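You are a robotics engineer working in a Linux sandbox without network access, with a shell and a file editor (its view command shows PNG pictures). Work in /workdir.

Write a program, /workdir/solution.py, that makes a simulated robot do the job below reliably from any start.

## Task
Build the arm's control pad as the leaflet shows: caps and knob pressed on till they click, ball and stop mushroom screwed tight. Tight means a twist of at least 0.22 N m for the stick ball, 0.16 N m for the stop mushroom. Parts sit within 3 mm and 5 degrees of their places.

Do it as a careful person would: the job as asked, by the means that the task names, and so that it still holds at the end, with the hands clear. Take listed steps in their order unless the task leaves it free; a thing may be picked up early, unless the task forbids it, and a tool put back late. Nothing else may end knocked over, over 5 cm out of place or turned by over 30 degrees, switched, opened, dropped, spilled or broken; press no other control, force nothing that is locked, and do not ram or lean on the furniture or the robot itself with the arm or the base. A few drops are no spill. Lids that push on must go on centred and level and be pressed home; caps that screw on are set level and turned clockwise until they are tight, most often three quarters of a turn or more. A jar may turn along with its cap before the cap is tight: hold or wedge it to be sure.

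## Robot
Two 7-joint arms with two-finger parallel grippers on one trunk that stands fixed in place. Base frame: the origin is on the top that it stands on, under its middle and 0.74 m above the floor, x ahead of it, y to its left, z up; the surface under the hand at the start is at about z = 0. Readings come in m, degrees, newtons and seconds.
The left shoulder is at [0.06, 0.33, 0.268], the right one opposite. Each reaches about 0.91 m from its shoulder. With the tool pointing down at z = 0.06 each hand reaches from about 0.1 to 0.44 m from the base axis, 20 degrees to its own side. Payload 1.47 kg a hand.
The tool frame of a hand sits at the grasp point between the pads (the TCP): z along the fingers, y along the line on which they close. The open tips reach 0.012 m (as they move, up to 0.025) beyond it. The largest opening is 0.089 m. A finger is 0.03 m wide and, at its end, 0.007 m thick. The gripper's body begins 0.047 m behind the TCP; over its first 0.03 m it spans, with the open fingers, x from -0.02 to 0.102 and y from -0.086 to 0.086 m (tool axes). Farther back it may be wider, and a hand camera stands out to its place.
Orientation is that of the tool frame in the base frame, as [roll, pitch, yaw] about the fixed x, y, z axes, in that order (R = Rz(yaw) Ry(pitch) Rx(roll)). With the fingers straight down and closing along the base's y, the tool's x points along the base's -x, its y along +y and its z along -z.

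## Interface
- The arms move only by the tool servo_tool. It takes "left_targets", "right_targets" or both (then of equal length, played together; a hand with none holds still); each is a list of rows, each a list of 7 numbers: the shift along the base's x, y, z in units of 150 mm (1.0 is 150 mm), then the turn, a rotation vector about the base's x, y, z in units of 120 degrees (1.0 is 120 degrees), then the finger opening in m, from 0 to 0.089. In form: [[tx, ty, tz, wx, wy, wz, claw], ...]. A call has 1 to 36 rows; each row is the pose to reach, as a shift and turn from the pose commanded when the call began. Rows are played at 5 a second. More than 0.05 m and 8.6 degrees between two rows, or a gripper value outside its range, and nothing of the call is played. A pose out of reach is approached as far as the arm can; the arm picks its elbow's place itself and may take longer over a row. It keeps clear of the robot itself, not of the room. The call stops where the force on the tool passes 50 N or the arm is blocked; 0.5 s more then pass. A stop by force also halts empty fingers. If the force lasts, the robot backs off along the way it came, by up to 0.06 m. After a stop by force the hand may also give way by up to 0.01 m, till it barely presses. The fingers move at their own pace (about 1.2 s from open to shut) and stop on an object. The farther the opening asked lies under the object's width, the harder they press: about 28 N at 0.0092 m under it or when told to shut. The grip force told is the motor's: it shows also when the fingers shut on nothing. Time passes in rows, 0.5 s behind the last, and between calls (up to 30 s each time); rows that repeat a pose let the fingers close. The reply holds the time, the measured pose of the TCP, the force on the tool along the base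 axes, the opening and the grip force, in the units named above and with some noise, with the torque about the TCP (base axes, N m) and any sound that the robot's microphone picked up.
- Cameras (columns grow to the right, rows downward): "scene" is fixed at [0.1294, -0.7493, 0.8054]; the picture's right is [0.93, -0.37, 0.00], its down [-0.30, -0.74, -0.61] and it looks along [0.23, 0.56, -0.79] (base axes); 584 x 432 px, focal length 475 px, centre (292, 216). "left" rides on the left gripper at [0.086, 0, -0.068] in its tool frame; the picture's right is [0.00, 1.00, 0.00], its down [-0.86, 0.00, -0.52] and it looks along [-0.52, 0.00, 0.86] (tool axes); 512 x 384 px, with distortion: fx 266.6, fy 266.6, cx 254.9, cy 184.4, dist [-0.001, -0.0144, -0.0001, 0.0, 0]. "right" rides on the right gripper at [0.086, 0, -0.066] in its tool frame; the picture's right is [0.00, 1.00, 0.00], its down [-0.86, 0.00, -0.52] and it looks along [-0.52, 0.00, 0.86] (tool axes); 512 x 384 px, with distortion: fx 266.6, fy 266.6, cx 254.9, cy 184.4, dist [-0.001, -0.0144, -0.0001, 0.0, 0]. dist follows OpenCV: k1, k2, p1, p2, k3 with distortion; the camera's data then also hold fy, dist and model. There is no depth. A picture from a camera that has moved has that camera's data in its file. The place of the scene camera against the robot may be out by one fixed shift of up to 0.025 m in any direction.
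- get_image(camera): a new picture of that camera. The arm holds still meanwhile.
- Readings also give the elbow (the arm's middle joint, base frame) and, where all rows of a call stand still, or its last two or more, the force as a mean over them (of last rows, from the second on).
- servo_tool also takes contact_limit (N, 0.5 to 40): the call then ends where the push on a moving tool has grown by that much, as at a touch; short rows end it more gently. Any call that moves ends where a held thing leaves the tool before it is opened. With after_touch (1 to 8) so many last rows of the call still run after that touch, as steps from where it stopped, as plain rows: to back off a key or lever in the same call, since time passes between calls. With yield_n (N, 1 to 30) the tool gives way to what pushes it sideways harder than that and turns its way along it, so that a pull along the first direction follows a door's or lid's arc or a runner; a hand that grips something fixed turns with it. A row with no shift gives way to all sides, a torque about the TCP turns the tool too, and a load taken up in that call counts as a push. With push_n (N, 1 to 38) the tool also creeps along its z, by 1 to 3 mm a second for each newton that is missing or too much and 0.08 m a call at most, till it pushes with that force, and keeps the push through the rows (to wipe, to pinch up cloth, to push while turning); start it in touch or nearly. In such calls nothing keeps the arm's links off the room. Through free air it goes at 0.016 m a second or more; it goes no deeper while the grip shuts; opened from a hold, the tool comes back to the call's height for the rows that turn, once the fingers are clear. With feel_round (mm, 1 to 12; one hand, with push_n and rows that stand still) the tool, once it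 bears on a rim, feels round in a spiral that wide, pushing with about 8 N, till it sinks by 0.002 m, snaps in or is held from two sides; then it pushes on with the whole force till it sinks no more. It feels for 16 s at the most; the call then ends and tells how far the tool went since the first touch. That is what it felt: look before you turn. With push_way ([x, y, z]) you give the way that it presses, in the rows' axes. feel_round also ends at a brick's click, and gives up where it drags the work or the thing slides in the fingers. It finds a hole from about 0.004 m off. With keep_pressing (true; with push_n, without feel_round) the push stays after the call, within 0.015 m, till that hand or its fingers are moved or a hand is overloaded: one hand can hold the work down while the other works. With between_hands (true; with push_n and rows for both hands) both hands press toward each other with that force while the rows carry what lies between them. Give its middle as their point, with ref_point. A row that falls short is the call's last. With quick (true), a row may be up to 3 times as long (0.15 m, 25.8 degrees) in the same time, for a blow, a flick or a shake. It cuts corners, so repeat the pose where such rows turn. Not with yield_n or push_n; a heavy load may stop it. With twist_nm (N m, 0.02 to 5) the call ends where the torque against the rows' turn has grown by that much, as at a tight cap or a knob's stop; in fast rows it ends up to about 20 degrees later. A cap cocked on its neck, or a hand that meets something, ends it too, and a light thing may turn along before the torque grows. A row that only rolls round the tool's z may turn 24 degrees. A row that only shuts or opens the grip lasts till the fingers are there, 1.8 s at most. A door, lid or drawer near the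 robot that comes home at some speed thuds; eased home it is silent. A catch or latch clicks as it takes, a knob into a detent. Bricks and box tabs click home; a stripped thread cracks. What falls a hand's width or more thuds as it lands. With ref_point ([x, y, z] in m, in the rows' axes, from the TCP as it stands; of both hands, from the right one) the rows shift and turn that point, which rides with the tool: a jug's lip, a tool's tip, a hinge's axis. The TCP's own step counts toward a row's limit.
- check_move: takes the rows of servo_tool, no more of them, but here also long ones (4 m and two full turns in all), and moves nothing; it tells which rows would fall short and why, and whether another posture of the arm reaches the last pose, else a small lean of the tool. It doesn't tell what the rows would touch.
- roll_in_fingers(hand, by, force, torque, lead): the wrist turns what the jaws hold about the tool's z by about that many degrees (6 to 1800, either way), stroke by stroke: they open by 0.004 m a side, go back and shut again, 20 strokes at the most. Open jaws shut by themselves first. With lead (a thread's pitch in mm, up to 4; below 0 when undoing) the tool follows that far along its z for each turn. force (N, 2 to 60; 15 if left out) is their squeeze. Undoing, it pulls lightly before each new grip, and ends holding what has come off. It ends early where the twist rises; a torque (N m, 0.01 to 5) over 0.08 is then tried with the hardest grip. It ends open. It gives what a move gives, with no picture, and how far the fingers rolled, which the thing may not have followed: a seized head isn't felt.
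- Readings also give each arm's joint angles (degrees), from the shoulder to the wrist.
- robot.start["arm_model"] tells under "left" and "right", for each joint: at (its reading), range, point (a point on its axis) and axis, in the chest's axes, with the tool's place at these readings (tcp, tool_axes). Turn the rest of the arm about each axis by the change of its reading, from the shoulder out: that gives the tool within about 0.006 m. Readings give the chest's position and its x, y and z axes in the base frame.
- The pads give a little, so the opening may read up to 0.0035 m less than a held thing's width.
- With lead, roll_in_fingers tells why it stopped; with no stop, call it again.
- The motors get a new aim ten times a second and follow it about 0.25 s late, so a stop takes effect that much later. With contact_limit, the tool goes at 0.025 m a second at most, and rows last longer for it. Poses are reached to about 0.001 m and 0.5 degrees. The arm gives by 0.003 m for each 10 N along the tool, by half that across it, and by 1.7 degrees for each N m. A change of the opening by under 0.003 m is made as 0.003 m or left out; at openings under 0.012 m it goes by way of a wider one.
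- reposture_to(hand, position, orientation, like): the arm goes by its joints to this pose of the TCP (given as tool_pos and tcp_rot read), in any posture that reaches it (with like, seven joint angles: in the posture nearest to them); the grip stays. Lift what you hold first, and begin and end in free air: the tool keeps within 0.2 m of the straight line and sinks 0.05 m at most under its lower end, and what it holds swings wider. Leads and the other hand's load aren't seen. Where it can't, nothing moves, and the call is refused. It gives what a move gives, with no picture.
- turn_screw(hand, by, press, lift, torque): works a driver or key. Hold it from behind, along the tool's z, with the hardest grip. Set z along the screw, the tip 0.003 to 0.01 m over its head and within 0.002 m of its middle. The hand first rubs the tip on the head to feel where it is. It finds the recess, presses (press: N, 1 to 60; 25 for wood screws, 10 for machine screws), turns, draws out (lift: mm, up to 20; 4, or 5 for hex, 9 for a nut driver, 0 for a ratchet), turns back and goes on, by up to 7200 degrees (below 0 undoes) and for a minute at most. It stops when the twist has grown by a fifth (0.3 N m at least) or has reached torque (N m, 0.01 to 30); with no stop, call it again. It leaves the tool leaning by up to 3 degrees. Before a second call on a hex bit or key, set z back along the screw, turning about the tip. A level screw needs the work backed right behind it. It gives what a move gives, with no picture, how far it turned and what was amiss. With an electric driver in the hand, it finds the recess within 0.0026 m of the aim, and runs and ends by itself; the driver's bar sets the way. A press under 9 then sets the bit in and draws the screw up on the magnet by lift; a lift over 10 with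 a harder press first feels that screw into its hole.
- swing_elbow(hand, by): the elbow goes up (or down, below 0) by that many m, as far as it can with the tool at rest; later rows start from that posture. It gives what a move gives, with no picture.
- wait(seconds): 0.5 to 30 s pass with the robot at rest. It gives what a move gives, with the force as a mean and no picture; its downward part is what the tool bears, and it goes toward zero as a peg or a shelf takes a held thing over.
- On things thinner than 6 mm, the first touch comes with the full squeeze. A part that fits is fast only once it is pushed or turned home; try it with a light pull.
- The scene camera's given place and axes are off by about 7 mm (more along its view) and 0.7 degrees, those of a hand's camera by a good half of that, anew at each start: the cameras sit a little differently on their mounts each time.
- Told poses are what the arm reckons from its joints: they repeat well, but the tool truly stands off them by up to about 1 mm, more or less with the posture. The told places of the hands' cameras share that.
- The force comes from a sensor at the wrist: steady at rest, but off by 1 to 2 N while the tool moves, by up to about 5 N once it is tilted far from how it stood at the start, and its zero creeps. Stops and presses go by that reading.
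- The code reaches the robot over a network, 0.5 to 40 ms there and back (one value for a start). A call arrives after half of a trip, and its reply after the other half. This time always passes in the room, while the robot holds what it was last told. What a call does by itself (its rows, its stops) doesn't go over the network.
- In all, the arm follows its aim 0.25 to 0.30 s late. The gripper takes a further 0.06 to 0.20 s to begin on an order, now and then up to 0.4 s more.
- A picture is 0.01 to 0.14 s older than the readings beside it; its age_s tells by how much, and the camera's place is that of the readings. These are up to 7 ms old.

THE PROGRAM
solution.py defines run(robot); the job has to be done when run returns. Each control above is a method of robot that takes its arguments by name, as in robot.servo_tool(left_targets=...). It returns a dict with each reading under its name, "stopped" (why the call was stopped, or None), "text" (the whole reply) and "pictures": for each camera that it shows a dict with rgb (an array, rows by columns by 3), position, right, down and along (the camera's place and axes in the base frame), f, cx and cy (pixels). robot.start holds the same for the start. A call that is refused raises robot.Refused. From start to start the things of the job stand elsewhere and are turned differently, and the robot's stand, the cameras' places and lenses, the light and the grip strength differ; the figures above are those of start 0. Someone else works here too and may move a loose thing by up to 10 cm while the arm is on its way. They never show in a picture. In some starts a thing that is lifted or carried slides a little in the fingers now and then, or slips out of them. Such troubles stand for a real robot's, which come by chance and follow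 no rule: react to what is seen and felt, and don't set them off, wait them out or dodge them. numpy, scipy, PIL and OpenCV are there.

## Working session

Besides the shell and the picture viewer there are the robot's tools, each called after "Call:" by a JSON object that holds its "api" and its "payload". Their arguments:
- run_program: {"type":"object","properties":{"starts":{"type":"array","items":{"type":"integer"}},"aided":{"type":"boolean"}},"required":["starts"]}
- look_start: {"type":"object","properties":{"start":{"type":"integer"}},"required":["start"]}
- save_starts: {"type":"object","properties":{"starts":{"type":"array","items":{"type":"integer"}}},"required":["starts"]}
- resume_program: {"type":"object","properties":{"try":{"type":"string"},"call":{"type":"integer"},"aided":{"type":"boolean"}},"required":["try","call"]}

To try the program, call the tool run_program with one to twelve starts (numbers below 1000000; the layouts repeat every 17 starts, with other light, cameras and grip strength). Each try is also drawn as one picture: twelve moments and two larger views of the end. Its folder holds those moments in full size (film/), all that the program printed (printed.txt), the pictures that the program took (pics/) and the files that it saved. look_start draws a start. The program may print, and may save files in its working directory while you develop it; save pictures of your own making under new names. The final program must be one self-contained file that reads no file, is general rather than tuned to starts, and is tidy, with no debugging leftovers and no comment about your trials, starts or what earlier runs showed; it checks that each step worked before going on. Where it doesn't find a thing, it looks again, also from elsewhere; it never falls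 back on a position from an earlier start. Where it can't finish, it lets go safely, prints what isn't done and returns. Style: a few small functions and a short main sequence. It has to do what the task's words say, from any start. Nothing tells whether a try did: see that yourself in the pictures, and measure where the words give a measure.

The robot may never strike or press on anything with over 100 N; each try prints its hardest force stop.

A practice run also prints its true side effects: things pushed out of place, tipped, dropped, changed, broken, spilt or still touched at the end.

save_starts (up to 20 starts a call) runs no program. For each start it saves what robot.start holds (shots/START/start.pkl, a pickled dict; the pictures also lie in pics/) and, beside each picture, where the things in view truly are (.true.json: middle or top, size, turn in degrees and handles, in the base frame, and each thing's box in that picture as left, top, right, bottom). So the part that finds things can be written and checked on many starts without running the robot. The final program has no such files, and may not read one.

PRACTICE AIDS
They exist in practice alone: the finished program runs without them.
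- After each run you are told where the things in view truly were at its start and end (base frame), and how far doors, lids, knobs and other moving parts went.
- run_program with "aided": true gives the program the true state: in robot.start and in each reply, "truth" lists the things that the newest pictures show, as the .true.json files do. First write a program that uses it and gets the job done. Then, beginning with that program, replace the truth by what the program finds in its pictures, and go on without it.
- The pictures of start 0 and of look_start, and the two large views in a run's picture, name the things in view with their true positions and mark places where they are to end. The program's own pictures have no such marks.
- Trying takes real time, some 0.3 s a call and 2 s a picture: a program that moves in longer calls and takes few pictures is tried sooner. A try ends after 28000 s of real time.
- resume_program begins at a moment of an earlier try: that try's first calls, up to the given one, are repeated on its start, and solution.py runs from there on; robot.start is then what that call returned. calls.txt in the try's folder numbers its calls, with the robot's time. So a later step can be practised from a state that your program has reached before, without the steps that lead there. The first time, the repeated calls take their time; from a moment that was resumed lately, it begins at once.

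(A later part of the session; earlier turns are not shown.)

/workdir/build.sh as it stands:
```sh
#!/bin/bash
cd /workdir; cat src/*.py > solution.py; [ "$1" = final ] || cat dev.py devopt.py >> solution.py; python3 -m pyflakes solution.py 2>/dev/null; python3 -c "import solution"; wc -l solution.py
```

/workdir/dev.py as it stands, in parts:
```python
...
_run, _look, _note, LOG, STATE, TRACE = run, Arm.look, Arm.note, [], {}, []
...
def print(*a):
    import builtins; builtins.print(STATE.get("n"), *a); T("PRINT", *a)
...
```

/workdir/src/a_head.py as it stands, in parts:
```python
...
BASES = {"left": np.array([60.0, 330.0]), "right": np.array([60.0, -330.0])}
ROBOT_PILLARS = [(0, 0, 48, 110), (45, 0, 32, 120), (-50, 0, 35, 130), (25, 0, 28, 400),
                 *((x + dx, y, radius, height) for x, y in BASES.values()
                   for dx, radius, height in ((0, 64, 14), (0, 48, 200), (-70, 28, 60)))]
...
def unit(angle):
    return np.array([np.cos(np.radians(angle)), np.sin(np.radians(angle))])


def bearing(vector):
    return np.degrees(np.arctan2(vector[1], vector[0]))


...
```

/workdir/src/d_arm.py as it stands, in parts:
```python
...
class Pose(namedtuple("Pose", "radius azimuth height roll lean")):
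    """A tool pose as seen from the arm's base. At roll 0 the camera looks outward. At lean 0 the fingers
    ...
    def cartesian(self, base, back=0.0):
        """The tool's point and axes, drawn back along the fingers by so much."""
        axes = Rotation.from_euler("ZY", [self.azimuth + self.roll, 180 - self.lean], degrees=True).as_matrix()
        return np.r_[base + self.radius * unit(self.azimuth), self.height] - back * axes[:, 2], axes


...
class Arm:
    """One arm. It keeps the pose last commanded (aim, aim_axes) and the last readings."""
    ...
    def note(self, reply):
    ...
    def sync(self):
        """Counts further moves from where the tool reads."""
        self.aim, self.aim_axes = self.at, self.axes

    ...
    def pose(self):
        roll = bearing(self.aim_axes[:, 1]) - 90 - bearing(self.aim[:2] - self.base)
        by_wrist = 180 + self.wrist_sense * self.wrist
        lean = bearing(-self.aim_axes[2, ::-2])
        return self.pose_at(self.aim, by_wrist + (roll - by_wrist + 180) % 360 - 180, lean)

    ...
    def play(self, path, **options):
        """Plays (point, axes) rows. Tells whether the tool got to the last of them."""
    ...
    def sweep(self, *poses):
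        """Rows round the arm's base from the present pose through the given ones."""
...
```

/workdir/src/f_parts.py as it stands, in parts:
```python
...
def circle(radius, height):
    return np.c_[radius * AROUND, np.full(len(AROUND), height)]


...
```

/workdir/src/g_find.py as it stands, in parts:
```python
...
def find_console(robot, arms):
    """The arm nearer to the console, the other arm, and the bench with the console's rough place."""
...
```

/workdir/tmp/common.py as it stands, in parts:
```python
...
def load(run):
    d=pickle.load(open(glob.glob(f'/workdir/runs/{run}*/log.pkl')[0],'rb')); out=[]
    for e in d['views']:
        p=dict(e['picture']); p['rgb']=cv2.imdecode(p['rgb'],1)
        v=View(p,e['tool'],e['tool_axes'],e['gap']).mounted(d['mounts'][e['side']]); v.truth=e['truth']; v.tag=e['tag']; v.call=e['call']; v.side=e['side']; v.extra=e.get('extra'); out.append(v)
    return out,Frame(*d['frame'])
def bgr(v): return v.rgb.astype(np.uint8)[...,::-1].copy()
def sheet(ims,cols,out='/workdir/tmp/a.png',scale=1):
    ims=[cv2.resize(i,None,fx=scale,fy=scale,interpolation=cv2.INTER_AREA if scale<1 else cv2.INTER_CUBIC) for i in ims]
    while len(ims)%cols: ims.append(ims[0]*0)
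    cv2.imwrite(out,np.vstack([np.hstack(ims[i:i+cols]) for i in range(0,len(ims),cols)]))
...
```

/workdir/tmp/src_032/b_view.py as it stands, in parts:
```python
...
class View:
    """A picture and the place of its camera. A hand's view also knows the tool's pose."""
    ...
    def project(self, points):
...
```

View /workdir/tmp/a.png

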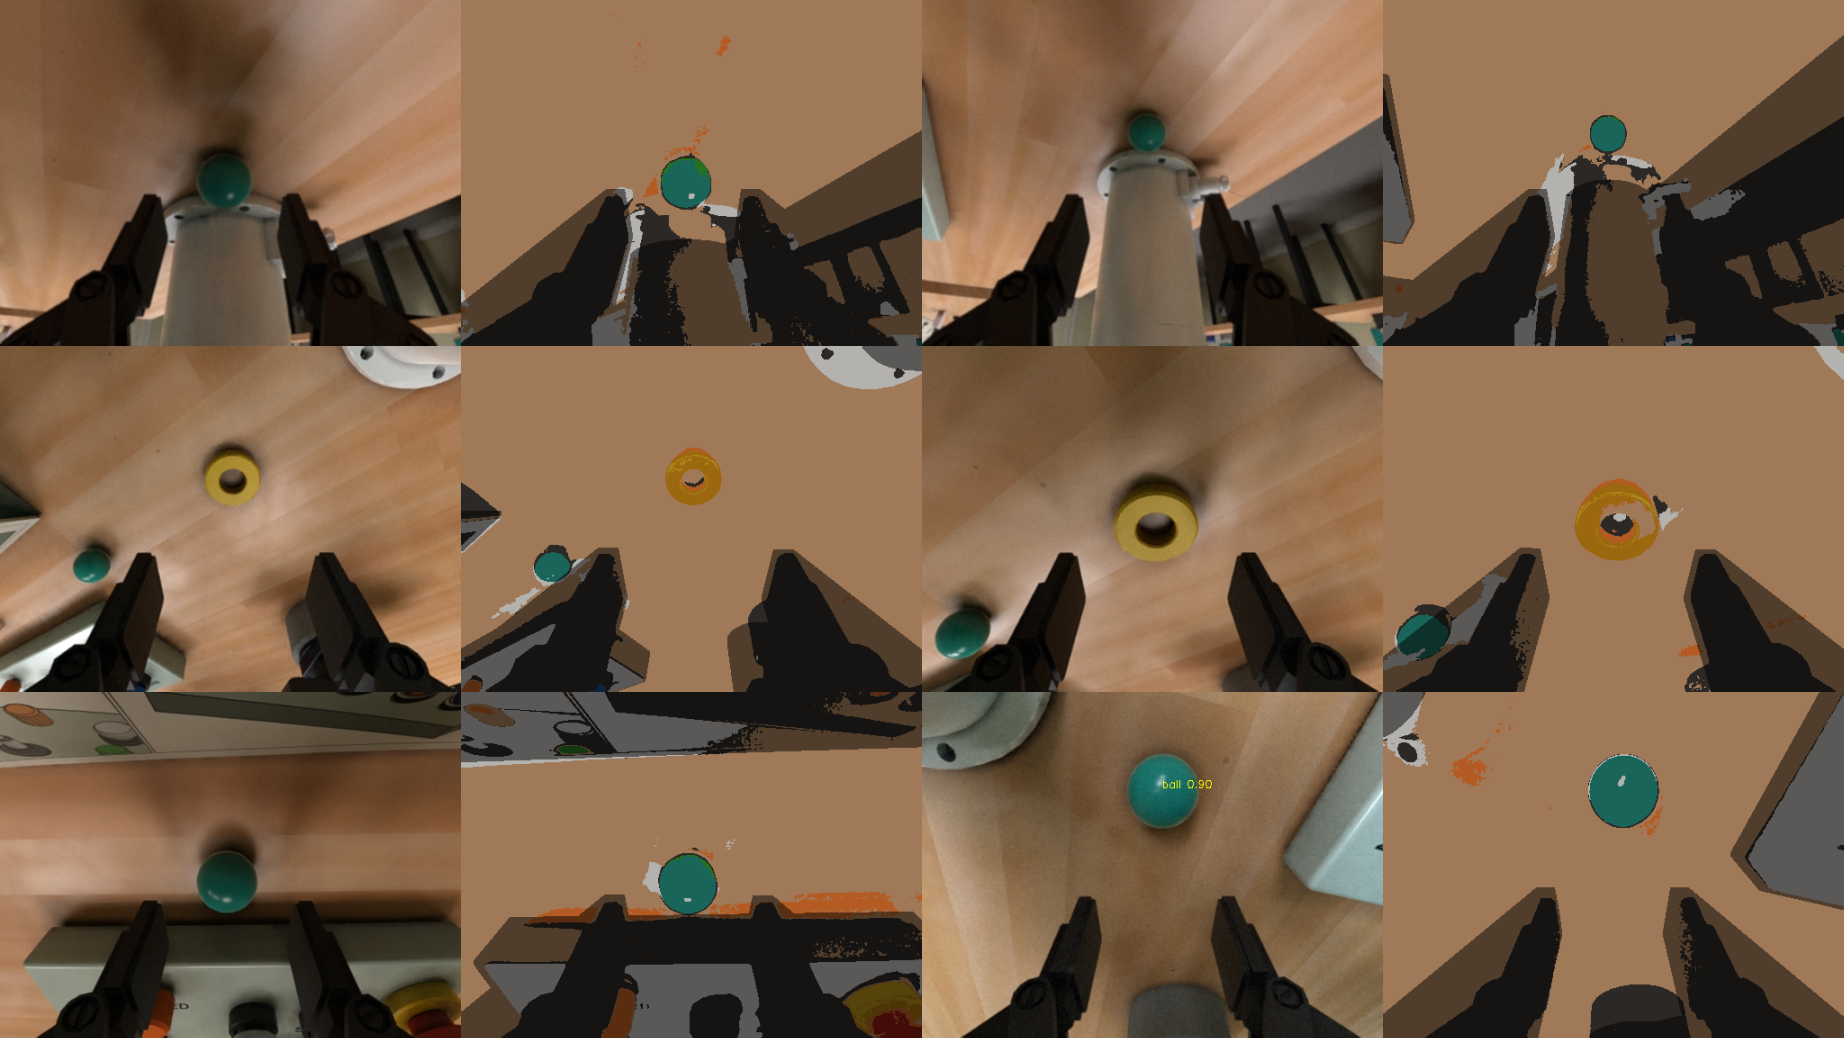

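```bash
cd /workdir; cat > devopt.py <<'EOF'
def canon(arm, p):
    w = np.array([p.radius - 76, p.height + 247 - 268]); d = np.linalg.norm(w); L1, L2 = 297.7, 351.2
    a = np.degrees(np.arccos((L1*L1 + d*d - L2*L2) / (2*L1*d))); b = np.degrees(np.arccos((L1*L1 + L2*L2 - d*d) / (2*L1*L2)))
    j2 = 90 - bearing(w) - a - 10.16; j4 = 180 - b + 10.16 + 12.75
    s = 1 if arm.side == "right" else -1
    return [s * p.azimuth, j2, 0, j4, 0, 180 - j2 - j4, arm.wrist_sense * (p.roll - 180)]
def _run(robot):
    arm, helper, bench = find_console(robot, [Arm(robot, side) for side in BASES])
    def rep(tag, a):
        r = STATE["last"]; e = np.array(r[a.side + "_elbow"]) * 1000; out = unit(a.pose().azimuth)
        print(tag, round(r["time_s"], 1), np.array(a.pose()).round(), np.array(r[a.side + "_joint angles"]).round(), "elbow side", round((e[:2] - a.base) @ [-out[1], out[0]]), r["stopped"])
    rep("helper", helper); rep("start", arm)
    P = [Pose(400, -40, 200, 180, 0), Pose(400, 40, 200, 180, 0), Pose(220, -50, 200, 180, 0), Pose(220, -50, 200, 40, 0), Pose(220, -50, 200, 320, 0), Pose(220, 40, 200, 180, 0),
         Pose(220, -130, 200, 180, 0), Pose(600, -10, 200, 60, 0), Pose(300, -40, 140, 300, 0)]
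    for p in P:
        arm.play(arm.sweep(p)); rep("servo", arm)
    for p in P[:6]:
        arm.play(arm.sweep(p)); rep("servo", arm)
        arm.note(robot.swing_elbow(hand=arm.side, by=0.3)); arm.sync(); rep("  swung", arm)
    for p in P + [Pose(400, -40, 600, 180, 0), Pose(180, -60, 140, 180, 0), Pose(150, -60, 140, 180, 0), Pose(680, -10, 140, 180, 0), Pose(200, -10, 140, 180, 0), Pose(200, -160, 140, 180, 0), Pose(450, -135, 140, 180, 0), Pose(450, -60, 140, 180, 0)]:
        pt, ax = p.cartesian(arm.base)
        try:
            r = robot.reposture_to(hand=arm.side, position=(pt / 1000).tolist(), orientation=Rotation.from_matrix(ax).as_euler("xyz", degrees=True).tolist(), like=canon(arm, p))
            arm.note(r); arm.sync(); rep("repost", arm)
            if p == P[0]: print(np.round(canon(arm, p)), [x for x in r["text"].split("\n") if not x.startswith(("left_", "right_", "time_s", "chest"))])
        except robot.Refused as e: print("refused", p, e)
EOF
./build.sh
```

```text
1164 solution.py
```

Call:
{"api": "run_program", "payload": {"starts": [6], "aided": true}}

```text
start 6: the program ran to its end; ended at 17 s after 7 calls; force stops 0; side effects: none; picture: runs/034_start6/film.png
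truly, at the start (base frame, m): pad console middle [0.348, 0.111, 0.04], turned -135.0 degrees; button ring middle [0.145, -0.081, 0.006], turned 152.0 degrees; button ring middle [0.497, 0.444, 0.006], turned 77.0 degrees; button ring middle [0.413, 0.466, 0.006], turned -122.0 degrees; button ring middle [0.464, 0.297, 0.006], turned -25.0 degrees; button ring middle [0.65, 0.243, 0.006], turned -31.0 degrees; dust disc middle [0.533, 0.213, 0.006], turned 39.0 degrees; stick sleeve middle [0.124, 0.105, 0.011], turned -83.0 degrees; stop collar middle [0.192, -0.03, 0.006], turned -43.0 degrees; button cap middle [0.294, 0.234, 0.01], turned 93.0 degrees; button cap middle [0.174, -0.189, 0.01], turned 142.0 degrees; button cap middle [0.209, 0.207, 0.01], turned 52.0 degrees; button cap middle [0.377, -0.042, 0.01], turned 56.0 degrees; button cap middle [0.505, 0.089, 0.01], turned 114.0 degrees; stick ball middle [0.113, 0.022, 0.016], turned 148.0 degrees; stop mushroom middle [0.039, -0.146, 0.014], turned 109.0 degrees
truly, at the end (base frame, m): pad console middle [0.348, 0.111, 0.04], turned -135.0 degrees; button ring middle [0.145, -0.081, 0.006], turned 152.0 degrees; button ring middle [0.497, 0.444, 0.006], turned 77.0 degrees; button ring middle [0.413, 0.466, 0.006], turned -122.0 degrees; button ring middle [0.464, 0.297, 0.006], turned -25.0 degrees; button ring middle [0.65, 0.243, 0.006], turned -31.0 degrees; dust disc middle [0.533, 0.213, 0.006], turned 39.0 degrees; stick sleeve middle [0.124, 0.105, 0.011], turned -83.0 degrees; stop collar middle [0.192, -0.03, 0.006], turned -43.0 degrees; button cap middle [0.294, 0.234, 0.01], turned 93.0 degrees; button cap middle [0.174, -0.189, 0.01], turned 142.0 degrees; button cap middle [0.209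, 0.207, 0.01], turned 52.0 degrees; button cap middle [0.377, -0.042, 0.01], turned 56.0 degrees; button cap middle [0.505, 0.089, 0.01], turned 114.0 degrees; stick ball middle [0.113, 0.022, 0.016], turned 148.0 degrees; stop mushroom middle [0.039, -0.146, 0.014], turned 109.0 degrees
7 150, in _run
    rep("helper", helper); rep("start", arm)
    ~~~^^^^^^^^^^^^^^^^^^
  File "solution.py", line 1148, in rep
    r = STATE["last"]; e = np.array(r[a.side + "_elbow"]) * 1000; out = unit(a.pose().azimuth)
                                    ~^^^^^^^^^^^^^^^^^^^
KeyError: 'right_elbow'

7 {'get_image': [2.0, 3.0], 'check_move': [2.0, 2.0], 'servo_tool': [3.0, 12.0]} cpu 7 pictures 1 real 23 sim 0
```

```bash
cd /workdir; sed -i 's/    rep("helper", helper); rep("start", arm)/    arm.hold(); rep("start", arm)/' devopt.py; ./build.sh
```

```text
1164 solution.py
```

Call:
{"api": "run_program", "payload": {"starts": [6], "aided": true}}

```text
start 6: the program ran to its end; ended at 145 s after 47 calls; force stops 0; side effects: none; picture: runs/035_start6/film.png
truly, at the start (base frame, m): pad console middle [0.348, 0.111, 0.04], turned -135.0 degrees; button ring middle [0.145, -0.081, 0.006], turned 152.0 degrees; button ring middle [0.497, 0.444, 0.006], turned 77.0 degrees; button ring middle [0.413, 0.466, 0.006], turned -122.0 degrees; button ring middle [0.464, 0.297, 0.006], turned -25.0 degrees; button ring middle [0.65, 0.243, 0.006], turned -31.0 degrees; dust disc middle [0.533, 0.213, 0.006], turned 39.0 degrees; stick sleeve middle [0.124, 0.105, 0.011], turned -83.0 degrees; stop collar middle [0.192, -0.03, 0.006], turned -43.0 degrees; button cap middle [0.294, 0.234, 0.01], turned 93.0 degrees; button cap middle [0.174, -0.189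, 0.01], turned 142.0 degrees; button cap middle [0.209, 0.207, 0.01], turned 52.0 degrees; button cap middle [0.377, -0.042, 0.01], turned 56.0 degrees; button cap middle [0.505, 0.089, 0.01], turned 114.0 degrees; stick ball middle [0.113, 0.022, 0.016], turned 148.0 degrees; stop mushroom middle [0.039, -0.146, 0.014], turned 109.0 degrees
truly, at the end (base frame, m): pad console middle [0.348, 0.111, 0.04], turned -135.0 degrees; button ring middle [0.145, -0.081, 0.006], turned 152.0 degrees; button ring middle [0.497, 0.444, 0.006], turned 77.0 degrees; button ring middle [0.413, 0.466, 0.006], turned -122.0 degrees; button ring middle [0.464, 0.297, 0.006], turned -25.0 degrees; button ring middle [0.65, 0.243, 0.006], turned -31.0 degrees; dust disc middle [0.533, 0.213, 0.006], turned 39.0 degrees; stick sleeve middle [0.124, 0.105, 0.011], turned -83.0 degrees; stop collar middle [0.192, -0.03, 0.006], turned -43.0 degrees; button cap middle [0.294, 0.234, 0.01], turned 93.0 degrees; button cap middle [0.174, -0.189, 0.01], turned 142.0 degrees; button cap middle [0.209, 0.207, 0.01], turned 52.0 degrees; button cap middle [0.377, -0.042, 0.01], turned 56.0 degrees; button cap middle [0.505, 0.089, 0.01], turned 114.0 degrees; stick ball middle [0.113, 0.022, 0.016], turned 148.0 degrees; stop mushroom middle [0.039, -0.146, 0.014], turned 109.0 degrees
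 320.   0.] [-12. -79.  44. 158.  43.  95.  93.] elbow side -264 None
28   swung 88.2 [220. -50. 200. 320.   0.] [-11. -78.  43. 158.  43.  94.  94.] elbow side -262 None
29 servo 92.5 [220.  40. 200. 180.   0.] [-36. -54.  -4. 163.  -3.  71.   3.] elbow side 17 None
30   swung 93.4 [219.  40. 199. 180.  -0.] [-36. -54.  -4. 163.  -3.  71.   3.] elbow side 17 None
31 repost 96.5 [400. -40. 200. 180.   0.] [ 38. -11.   2. 134.   0.  58.  -0.] elbow side -2 None
31 [ 40. -11.   0. 134.   0.  58.   0.] []
32 repost 99.6 [400.  40. 199. 180.  -0.] [-38. -11.  -2. 134.  -0.  57.   0.] elbow side 1 None
33 repost 102.1 [221. -50. 200. 180.   0.] [ 49. -53.   1. 162.   1.  71.  -0.] elbow side -4 None
34 repost 106.3 [220. -50. 200.  40.   0.] [  51.  -54.   -1.  163.   -1.   71. -139.] elbow side 5 None
35 repost 112.5 [219. -50. 200. 320.   0.] [ 47. -54.   3. 163.   2.  71. 138.] elbow side -15 None
36 repost 116.0 [220.  40. 199. 180.  -0.] [-39. -54.  -1. 163.  -1.  71.   1.] elbow side 4 None
37 repost 120.0 [ 220. -130.  200.  180.   -0.] [127. -54.   2. 163.   2.  71.  -2.] elbow side -12 None
38 repost 123.3 [600. -10. 200.  60.  -0.] [   9.   27.    1.   86.   -0.   68. -120.] elbow side 2 None
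39 repost 128.7 [300. -40. 140. 300.   0.] [ 38. -27.   2. 158.   1.  49. 119.] elbow side -6 None
solution.py:1141: RuntimeWarning: invalid value encountered in arccos
  a = np.degrees(np.arccos((L1*L1 + d*d - L2*L2) / (2*L1*d))); b = np.degrees(np.arccos((L1*L1 + L2*L2 - d*d) / (2*L1*L2)))
39 refused Pose(radius=400, azimuth=-40, height=600, roll=180, lean=0) NaN is not a number from -1000 to 1000
40 repost 131.9 [180. -60. 140. 180.  -0.] [ 59. -65.   1. 176.   1.  69.  -1.] elbow side -4 None
41 repost 132.9 [150. -60. 140. 180.  -0.] [ 59. -79.   1. 180.   1.  79.  -1.] elbow side -5 None
42 repost 136.4 [680. -10. 140. 180.   0.] [10. 49.  0. 60. -0. 72.  0.] elbow side 0 None
43 repost 139.3 [200. -10. 139. 180.   0.] [ 10. -57.   1. 174.   0.  63.  -0.] elbow side -3 None
44 repost 143.0 [ 200. -160.  141.  180.    0.] [158. -57.   3. 174.   2.  63.  -2.] elbow side -11 None
45 repost 145.1 [ 450. -135.  140.  180.   -0.] [138.   3.  -3. 129.   0.  48.  -0.] elbow side -1 None
45 refused Pose(radius=450, azimuth=-60, height=140, roll=180, lean=0) it found no way there; nothing moved
45 {'get_image': [2.0, 3.0], 'check_move': [2.0, 2.0], 'servo_tool': [20.0, 87.0], 'swing_elbow': [6.0, 10.0], 'reposture_to': [15.0, 55.0]} cpu 7 pictures 1 real 166 sim 145
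```

```bash
cd /workdir; head -22 runs/035_start6/printed.txt; grep -E "swing|by=" runs/035_start6/trace.txt | cut -c1-330 | head -3; tail -8 runs/035_start6/trace.txt | cut -c1-250
```

```text
8 start 21.9 [430. -37. 260. 180.  -0.] [ -8. -12.  42. 121.   8.  68.  -6.] elbow side -39 None
9 servo 23.1 [400. -40. 200. 180.   0.] [ -4. -16.  42. 134.  13.  58. -10.] elbow side -54 None
10 servo 26.5 [400.  40. 200. 180.   0.] [-44. -11.   4. 134.   1.  58.  -1.] elbow side -4 None
11 servo 30.3 [220. -50. 200. 180.   0.] [ 15. -61.  28. 161.  26.  78. -26.] elbow side -155 None
12 servo 34.7 [220. -50. 200.  40.   0.] [  52.  -54.   -1.  162.   -1.   71. -139.] elbow side 7 None
14 servo 43.3 [220. -50. 200. 320.   0.] [-18. -85.  46. 158.  46. 101.  88.] elbow side -281 None
15 servo 47.7 [220.  40. 200. 180.   0.] [-45. -54.   4. 162.   3.  72.  -4.] elbow side -20 None
16 servo 52.0 [ 220. -106.  200.  180.    0.] [ 52. -72.  40. 159.  38.  88. -40.] elbow side -233 None
17 servo 52.9 [ 219. -105.  200.  180.   -0.] [ 52. -72.  40. 159.  38.  88. -40.] elbow side -234 None
18 servo 58.5 [300. -40. 140. 300.   0.] [-32. -65.  65. 152.  57.  79.  74.] elbow side -259 None
19 servo 62.5 [400. -40. 200. 180.   0.] [-33. -30.  66. 132.  30.  65. -24.] elbow side -135 None
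20   swung 63.6 [400. -40. 200. 180.   0.] [-14. -18.  50. 133.  16.  59. -13.] elbow side -71 None
21 servo 67.0 [400.  40. 200. 180.   0.] [-54. -12.  13. 134.   3.  58.  -2.] elbow side -14 None
22   swung 67.9 [400.  40. 201. 180.  -0.] [-54. -12.  13. 134.   3.  58.  -2.] elbow side -13 None
23 servo 71.7 [220. -50. 200. 180.   0.] [ 11. -63.  32. 161.  28.  80. -29.] elbow side -173 None
24   swung 72.9 [220. -50. 200. 180.   0.] [ 32. -55.  15. 162.  13.  73. -13.] elbow side -79 None
25 servo 77.3 [220. -50. 200.  40.   0.] [  68.  -55.  -16.  162.  -13.   73. -127.] elbow side 78 None
26   swung 78.3 [220. -50. 200.  40.  -0.] [  59.  -54.   -8.  162.   -6.   72. -134.] elbow side 39 None
27 servo 86.1 [220. -50. 200. 320.   0.] [-12. -79.  44. 158.  43.  95.  93.] elbow side -264 None
28   swung 88.2 [220. -50. 200. 320.   0.] [-11. -78.  43. 158.  43.  94.  94.] elbow side -262 None
29 servo 92.5 [220.  40. 200. 180.   0.] [-36. -54.  -4. 163.  -3.  71.   3.] elbow side 17 None
30   swung 93.4 [219.  40. 199. 180.  -0.] [-36. -54.  -4. 163.  -3.  71.   3.] elbow side 17 None
20 64 l _run T [ 13.8  39.4 199.6] f [-0.1 -0.1 -0. ] tz 0.0 g 88.9 tilt 0.1 hand=left by=0.3  left hand out of reach, approached as far as the arm can: row 1
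22 68 l _run T [-352.3 -322.4  200.6] f [ 0.   0.1 -0.2] tz 0.0 g 88.9 tilt 0.1 hand=left by=0.3  left hand out of reach, approached as far as the arm can: row 1
24 73 l _run T [  66.1 -140.4  199.7] f [ 0.1 -0.2 -0.3] tz 0.0 g 88.9 tilt 0.2 hand=left by=0.3  left hand out of reach, approached as far as the arm can: row 1
PRINT repost 136.4 [680. -10. 140. 180.   0.] [10. 49.  0. 60. -0. 72.  0.] elbow side 0 None
43 139 l _run T [ -67.7 -195.3  139.2] f [-0.1  0.1  0.1] tz 0.0 g 88.9 tilt 0.1 hand=left positio=[0.2569615506024416, 0.295270364466614, 0.14] orienta=[180.0, 2.5444437451708134e-14, -10.000000000000002] like=[10, np.float64(-56.88242098714298), 0,
PRINT repost 139.3 [200. -10. 139. 180.   0.] [ 10. -57.   1. 174.   0.  63.  -0.] elbow side -3 None
44 143 l _run T [ 226.8 -445.3  140.6] f [ 0.2 -0.   0. ] tz 0.0 g 88.9 tilt 0.2 hand=left positio=[-0.12793852415718165, 0.26159597133486623, 0.14] orienta=[-180.0, 1.2722218725854067e-14, -160.00000000000003] like=[160, np.float64(-56.8824209871429
PRINT repost 143.0 [ 200. -160.  141.  180.    0.] [158. -57.   3. 174.   2.  63.  -2.] elbow side -11 None
45 145 l _run T [ 496.1 -362.5  140.1] f [ 0.1 -0.   0.1] tz 0.01 g 88.9 tilt 0.1 hand=left positio=[-0.2581980515339463, 0.011801948466053602, 0.14] orienta=[-180.0, 1.2722218725854067e-14, -135.0] like=[135, np.float64(2.8947898048237697), 0, np.fl
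PRINT repost 145.1 [ 450. -135.  140.  180.   -0.] [138.   3.  -3. 129.   0.  48.  -0.] elbow side -1 None
PRINT refused Pose(radius=450, azimuth=-60, height=140, roll=180, lean=0) it found no way there; nothing moved
```

```bash
cd /workdir; cat > tmp/t18.py <<'EOF'
exec(open('tmp/common.py').read())
ims=[]
for n in (6,2,16,13):
    s=pickle.load(open(f'shots/{n}/start.pkl','rb')); v=View(s['pictures']['scene']); a=cv2.resize(bgr(v),None,fx=1.5,fy=1.5)
    for x,y,r,h in ROBOT_PILLARS+[(25,0,28,z) for z in (200,600,700,800)]:
        cv2.polylines(a,[(v.project(circle(r,h)+[x,y,0])*1.5).astype(np.int32)],True,(0,255,0))
    for side in BASES:
        P=np.array(s['arm_model'][side]['point'])*1000+[0,0,268]
        cv2.polylines(a,[(v.project(P)*1.5).astype(np.int32)],False,(0,0,255))
        for p in P[[1,3,5,6]]: cv2.circle(a,tuple((v.project(p)*1.5).astype(int).tolist()),int(1.5*60*v.focal[0]/((p-v.origin)@v.axes[:,2])),(255,0,0))
    ims.append(a)
sheet(ims,2)
EOF
python3 tmp/t18.py
```

```text
(no output)
```

View /workdir/tmp/a.png

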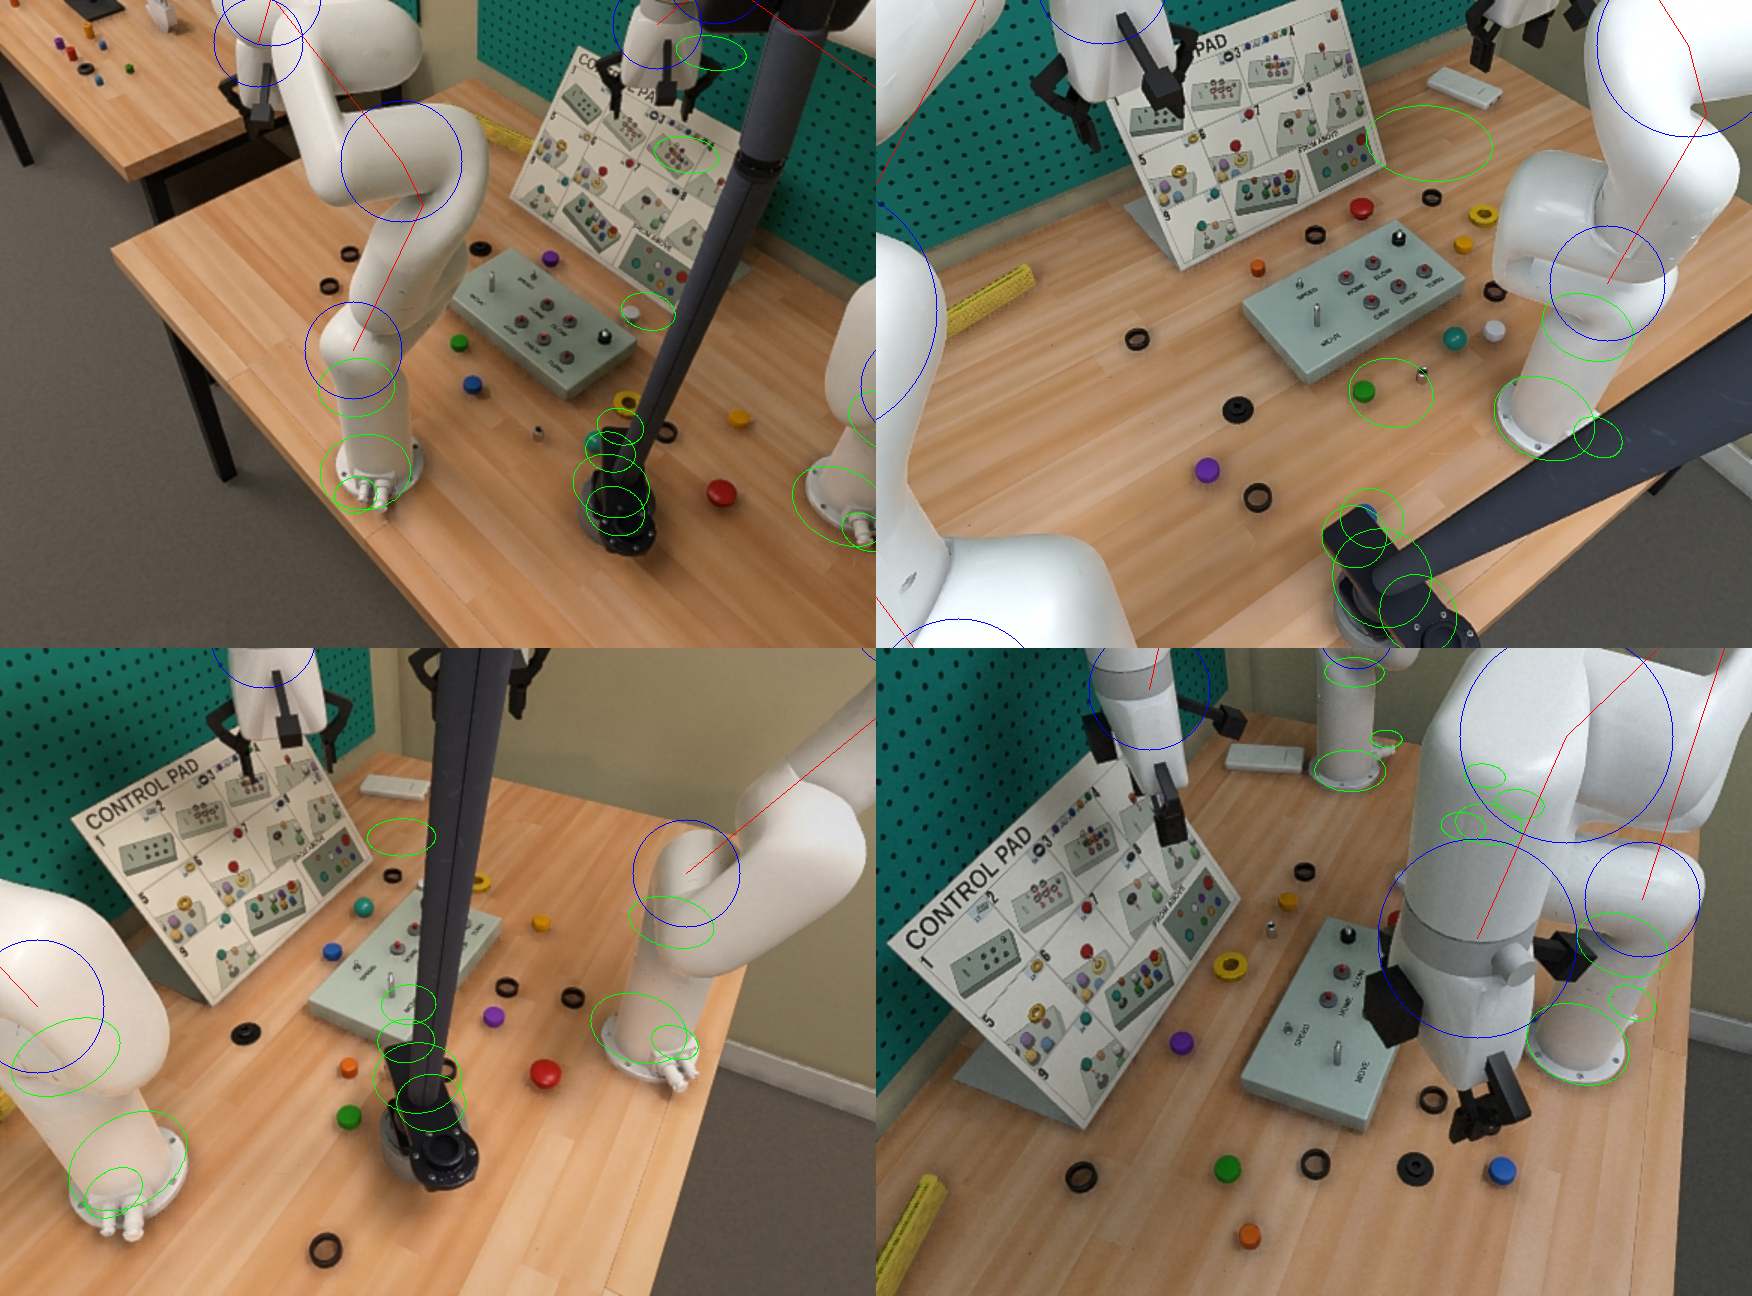

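```bash
cd /workdir; ls; cat build.sh; wc -l src/*.py; cat src/a_head.py src/a_kinds.py src/b_view.py
```

```text
build.sh
dev.py
devopt.py
e.py
lib0.py
lib1.py
pics
runs
shots
solution.py
src
start0
tmp
tr.sh
#!/bin/bash
cd /workdir; cat src/*.py > solution.py; [ "$1" = final ] || cat dev.py devopt.py >> solution.py; python3 -m pyflakes solution.py 2>/dev/null; python3 -c "import solution"; wc -l solution.py
   68 src/a_head.py
   36 src/a_kinds.py
   65 src/b_view.py
   98 src/c_labels.py
  121 src/d_arm.py
   98 src/e_room.py
  203 src/f_parts.py
   78 src/g_find.py
  141 src/h_pick.py
  127 src/i_place.py
   33 src/z_main.py
 1068 total
"""Builds the arm's control pad: rings, caps, knob, collar, mushroom, disc, sleeve and ball.

Lengths are in millimetres and angles in degrees. Places on the console are given as (u, v):
u to the right and v away from a reader of its labels, from the middle of its top.
"""
from collections import namedtuple
from contextlib import suppress
from functools import lru_cache
from itertools import cycle, product

import cv2
import numpy as np
from scipy.ndimage import gaussian_filter1d
from scipy.optimize import least_squares
from scipy.spatial.transform import Rotation

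UP = np.array([0.0, 0.0, 1.0])
WIDE, TRAVEL = 89.0, 140.0
BASES = {"left": np.array([60.0, 330.0]), "right": np.array([60.0, -330.0])}
ROBOT_PILLARS = [(0, 0, 48, 110), (45, 0, 32, 120), (-50, 0, 35, 130), (25, 0, 28, 400),
                 *((x + dx, y, radius, height) for x, y in BASES.values()
                   for dx, radius, height in ((0, 64, 14), (0, 48, 200), (-70, 28, 60)))]

# The console: half its length and width, the height of its top, its posts and printed labels.
HALF, TOP = np.array([145.0, 80.0]), 36.0
POSTS = {"HOME": (0, 21), "SLOW": (50, 21), "GRIP": (0, -37), "DROP": (50, -37), "TURN": (100, -37),
         "SPEED": (-62, 51), "STOP": (112, 35), "MOVE": (-85, -23)}
POST_ROOM = {"SPEED": (11, 61), "STOP": (24, 78), "MOVE": (21, 102)}
LABELS = {"HOME": (0, -3), "SLOW": (50, -3), "GRIP": (0, -61), "DROP": (50, -61), "TURN": (100, -61),
          "SPEED": (-62, 32), "MOVE": (-85, -55)}
LABEL_HALF = np.array([20.0, 5.5])
LETTER_WIDTHS = {"I": 3.06, "LT": 6.72, "EPSV": 7.34, "DHNRU": 7.94, "GO": 8.56, "M": 9.16, "W": 10.38}


class Trouble(Exception):
    """A step did not work and may be tried again."""


class Hopeless(Exception):
    """The job cannot be finished."""


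def unit(angle):
    return np.array([np.cos(np.radians(angle)), np.sin(np.radians(angle))])


def bearing(vector):
    return np.degrees(np.arctan2(vector[1], vector[0]))


def turn_z(angle):
    return Rotation.from_euler("z", angle, degrees=True).as_matrix()


def grid(half, step):
    """Points (u, v, 0) of a rectangle round the origin, as rows by columns by 3."""
    u, v = np.meshgrid(*(np.arange(-round(h / step), round(h / step) + 1) * step for h in half))
    return np.dstack([u, v, 0 * u])


class Frame(namedtuple("Frame", "x y yaw")):
    """Where the console or the leaflet stands."""

    def to_base(self, points):
        return np.asarray(points) @ turn_z(self.yaw).T + [self.x, self.y, 0]

    def from_base(self, points):
        return (np.asarray(points) - [self.x, self.y, 0]) @ turn_z(self.yaw)


class Kind(namedtuple("Kind", "name colour profile bore width tips rim seat home")):
    """A sort of part: its outside as (radius, height) corners and the radius of its through hole;
    its width and the height of the fingertips where it is gripped; and the height of its underside
    where it meets its post, where it rests by its weight and where it is home."""

    @property
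    def radius(self):
        return max(radius for radius, _ in self.profile)

    @property
    def height(self):
        return self.profile[-1][1]


def cap(name, colour):
    return Kind(name + " cap", colour, ((10.6, 0), (14.7, 6.8), (14.7, 16.9), (12, 20)), (), 30, 9, 52, 47, 45)


WOOD, BLACK = (160, 122, 88), (44, 40, 37)
RING = Kind("ring", BLACK, ((16.8, 0.2), (17, 10.7), (15.7, 12)), ((12.5, 0.4), (12.3, 10.4)), 34, 2, 41.5, 36, 36)
CAPS = {"HOME": cap("white", (180, 178, 175)), "SLOW": cap("purple", (97, 46, 139)), "GRIP": cap("green", (37, 114, 31)),
        "DROP": cap("amber", (155, 104, 15)), "TURN": cap("blue", (29, 71, 128))}
KNOB = Kind("knob", (180, 90, 35), ((11, 0.2), (11, 17.5), (8.6, 20)), (), 22, 5, 51, 42, 40)
COLLAR = Kind("collar", (171, 134, 25), ((23.6, 0.8), (23.7, 10.6), (22.6, 12.5)), (), 47, 2, 48, 36, 36)
MUSHROOM = Kind("mushroom", (133, 26, 19), ((11.4, 0), (19.9, 11.4), (20, 20.3), (16.5, 23.9), (9, 26), (0, 27)), (), 40, 12, 60, 53, 49.5)
DISC = Kind("dust disc", BLACK, ((20.8, 0), (21, 2.3), (10.2, 12)), (), 21, 3, 70, 36, 36)
SLEEVE = Kind("sleeve", WOOD, ((7.6, 20.5), (7, 22)), ((5.25, 20.3), (6, 21.8)), 15.5, 8, 70, 48, 48)
BALL = Kind("ball", (26, 101, 89), tuple((17.1 * np.cos(a), 15 + 17.1 * np.sin(a)) for a in np.linspace(-1.05, 1.57, 20)),
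            (), 34.5, 7, 80, 72.5, 69)
STEPS = [*((RING, post) for post in CAPS), *((kind, post) for post, kind in CAPS.items()), (KNOB, "SPEED"),
         (COLLAR, "STOP"), (MUSHROOM, "STOP"), (DISC, "MOVE"), (SLEEVE, "MOVE"), (BALL, "MOVE")]
KINDS = list(dict.fromkeys(kind for kind, _ in STEPS))
COLOURS = list(dict.fromkeys(kind.colour for kind in KINDS))
THREADS = {MUSHROOM: (1.25, 0.16), BALL: (1.0, 0.22)}


# ---------------------------------------------------------------- pictures

class View:
    """A picture and the place of its camera. A hand's view also knows the tool's pose."""

    def __init__(self, picture, tool=None, tool_axes=None, gap=None):
        self.rgb = picture["rgb"].astype(np.float32)
        self.focal = np.array([picture["f"], picture.get("fy", picture["f"])])
        self.centre = np.array([picture["cx"], picture["cy"]])
        self.dist = picture.get("dist", np.zeros(5))
        self.told_axes = Rotation.from_matrix(np.array([picture[k] for k in ("right", "down", "along")]).T).as_matrix()
        self.origin, self.axes = np.array(picture["position"]) * 1000, self.told_axes
        self.tool, self.tool_axes, self.gap = tool, tool_axes, gap

    def mounted(self, mount):
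        """Places the camera by its mount: a shift from the tool and a small turn, in its own axes."""
        self.origin = self.tool + self.told_axes @ mount[:3]
        self.axes = self.told_axes @ Rotation.from_rotvec(mount[3:], degrees=True).as_matrix()
        return self

    def project(self, points):
        local = (np.asarray(points) - self.origin) @ self.axes
        depth = np.maximum(local[..., 2], 1e-3)
        x, y = local[..., 0] / depth, local[..., 1] / depth
        r2 = np.minimum(x * x + y * y, 2.5)
        k1, k2, p1, p2, k3 = self.dist
        gain = 1 + r2 * (k1 + r2 * (k2 + r2 * k3))
        bent = np.stack([x * gain + p2 * r2 + 2 * x * (p1 * y + p2 * x), y * gain + p1 * r2 + 2 * y * (p1 * y + p2 * x)], -1)
        return bent * self.focal + self.centre

    def inside(self, pixels, margin=1):
        return ((pixels >= margin) & (pixels <= np.array(self.rgb.shape[1::-1]) - 1 - margin)).all(-1)

    def sample(self, pixels, image=None):
        pixels = np.clip(pixels, -1e4, 1e4).astype(np.float32)
        return cv2.remap(self.rgb if image is None else image, pixels[..., 0], pixels[..., 1], cv2.INTER_LINEAR)


def warmth(rgb):
    """High on the wooden table, near zero on grey things."""
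    return (rgb[..., 0] - rgb[..., 2]) / (rgb.sum(-1) + 20)


def guess_consoles(view, step=5.0, count=4):
    """Likely places of the console in a wide view: a grey rectangle with table all round it."""
    middle = np.array([350.0, 0.0, TOP - 10])
    box = (np.abs(grid(HALF + 30, step)[..., :2]) <= HALF).all(-1)
    kernel = np.where(box, 1 / box.sum(), -1 / (~box).sum())
    found = []
    for yaw in range(-180, 1, 4):
        points = grid((520, 520), step) @ turn_z(yaw).T + middle
        pixels = view.project(points)
        seen, rgb = view.inside(pixels), view.sample(pixels)
        warm = warmth(rgb)
        grey = np.clip(2 - 3 * warm / np.percentile(warm[seen], 70), 0, 1)
        score = cv2.filter2D(np.where(seen, grey, 0.5), -1, kernel) * (np.linalg.norm(points - middle, axis=-1) < 380)
        best = np.unravel_index(score.argmax(), score.shape)
        found.append((score[best], Frame(*points[best][:2], yaw)))
    frames = []
    for _, frame in sorted(found, reverse=True):
        if all(np.hypot(frame.x - f.x, frame.y - f.y) > 50 or abs(frame.yaw - f.yaw) > 15 for f in frames):
            frames.append(frame)
    return frames[:count]
```

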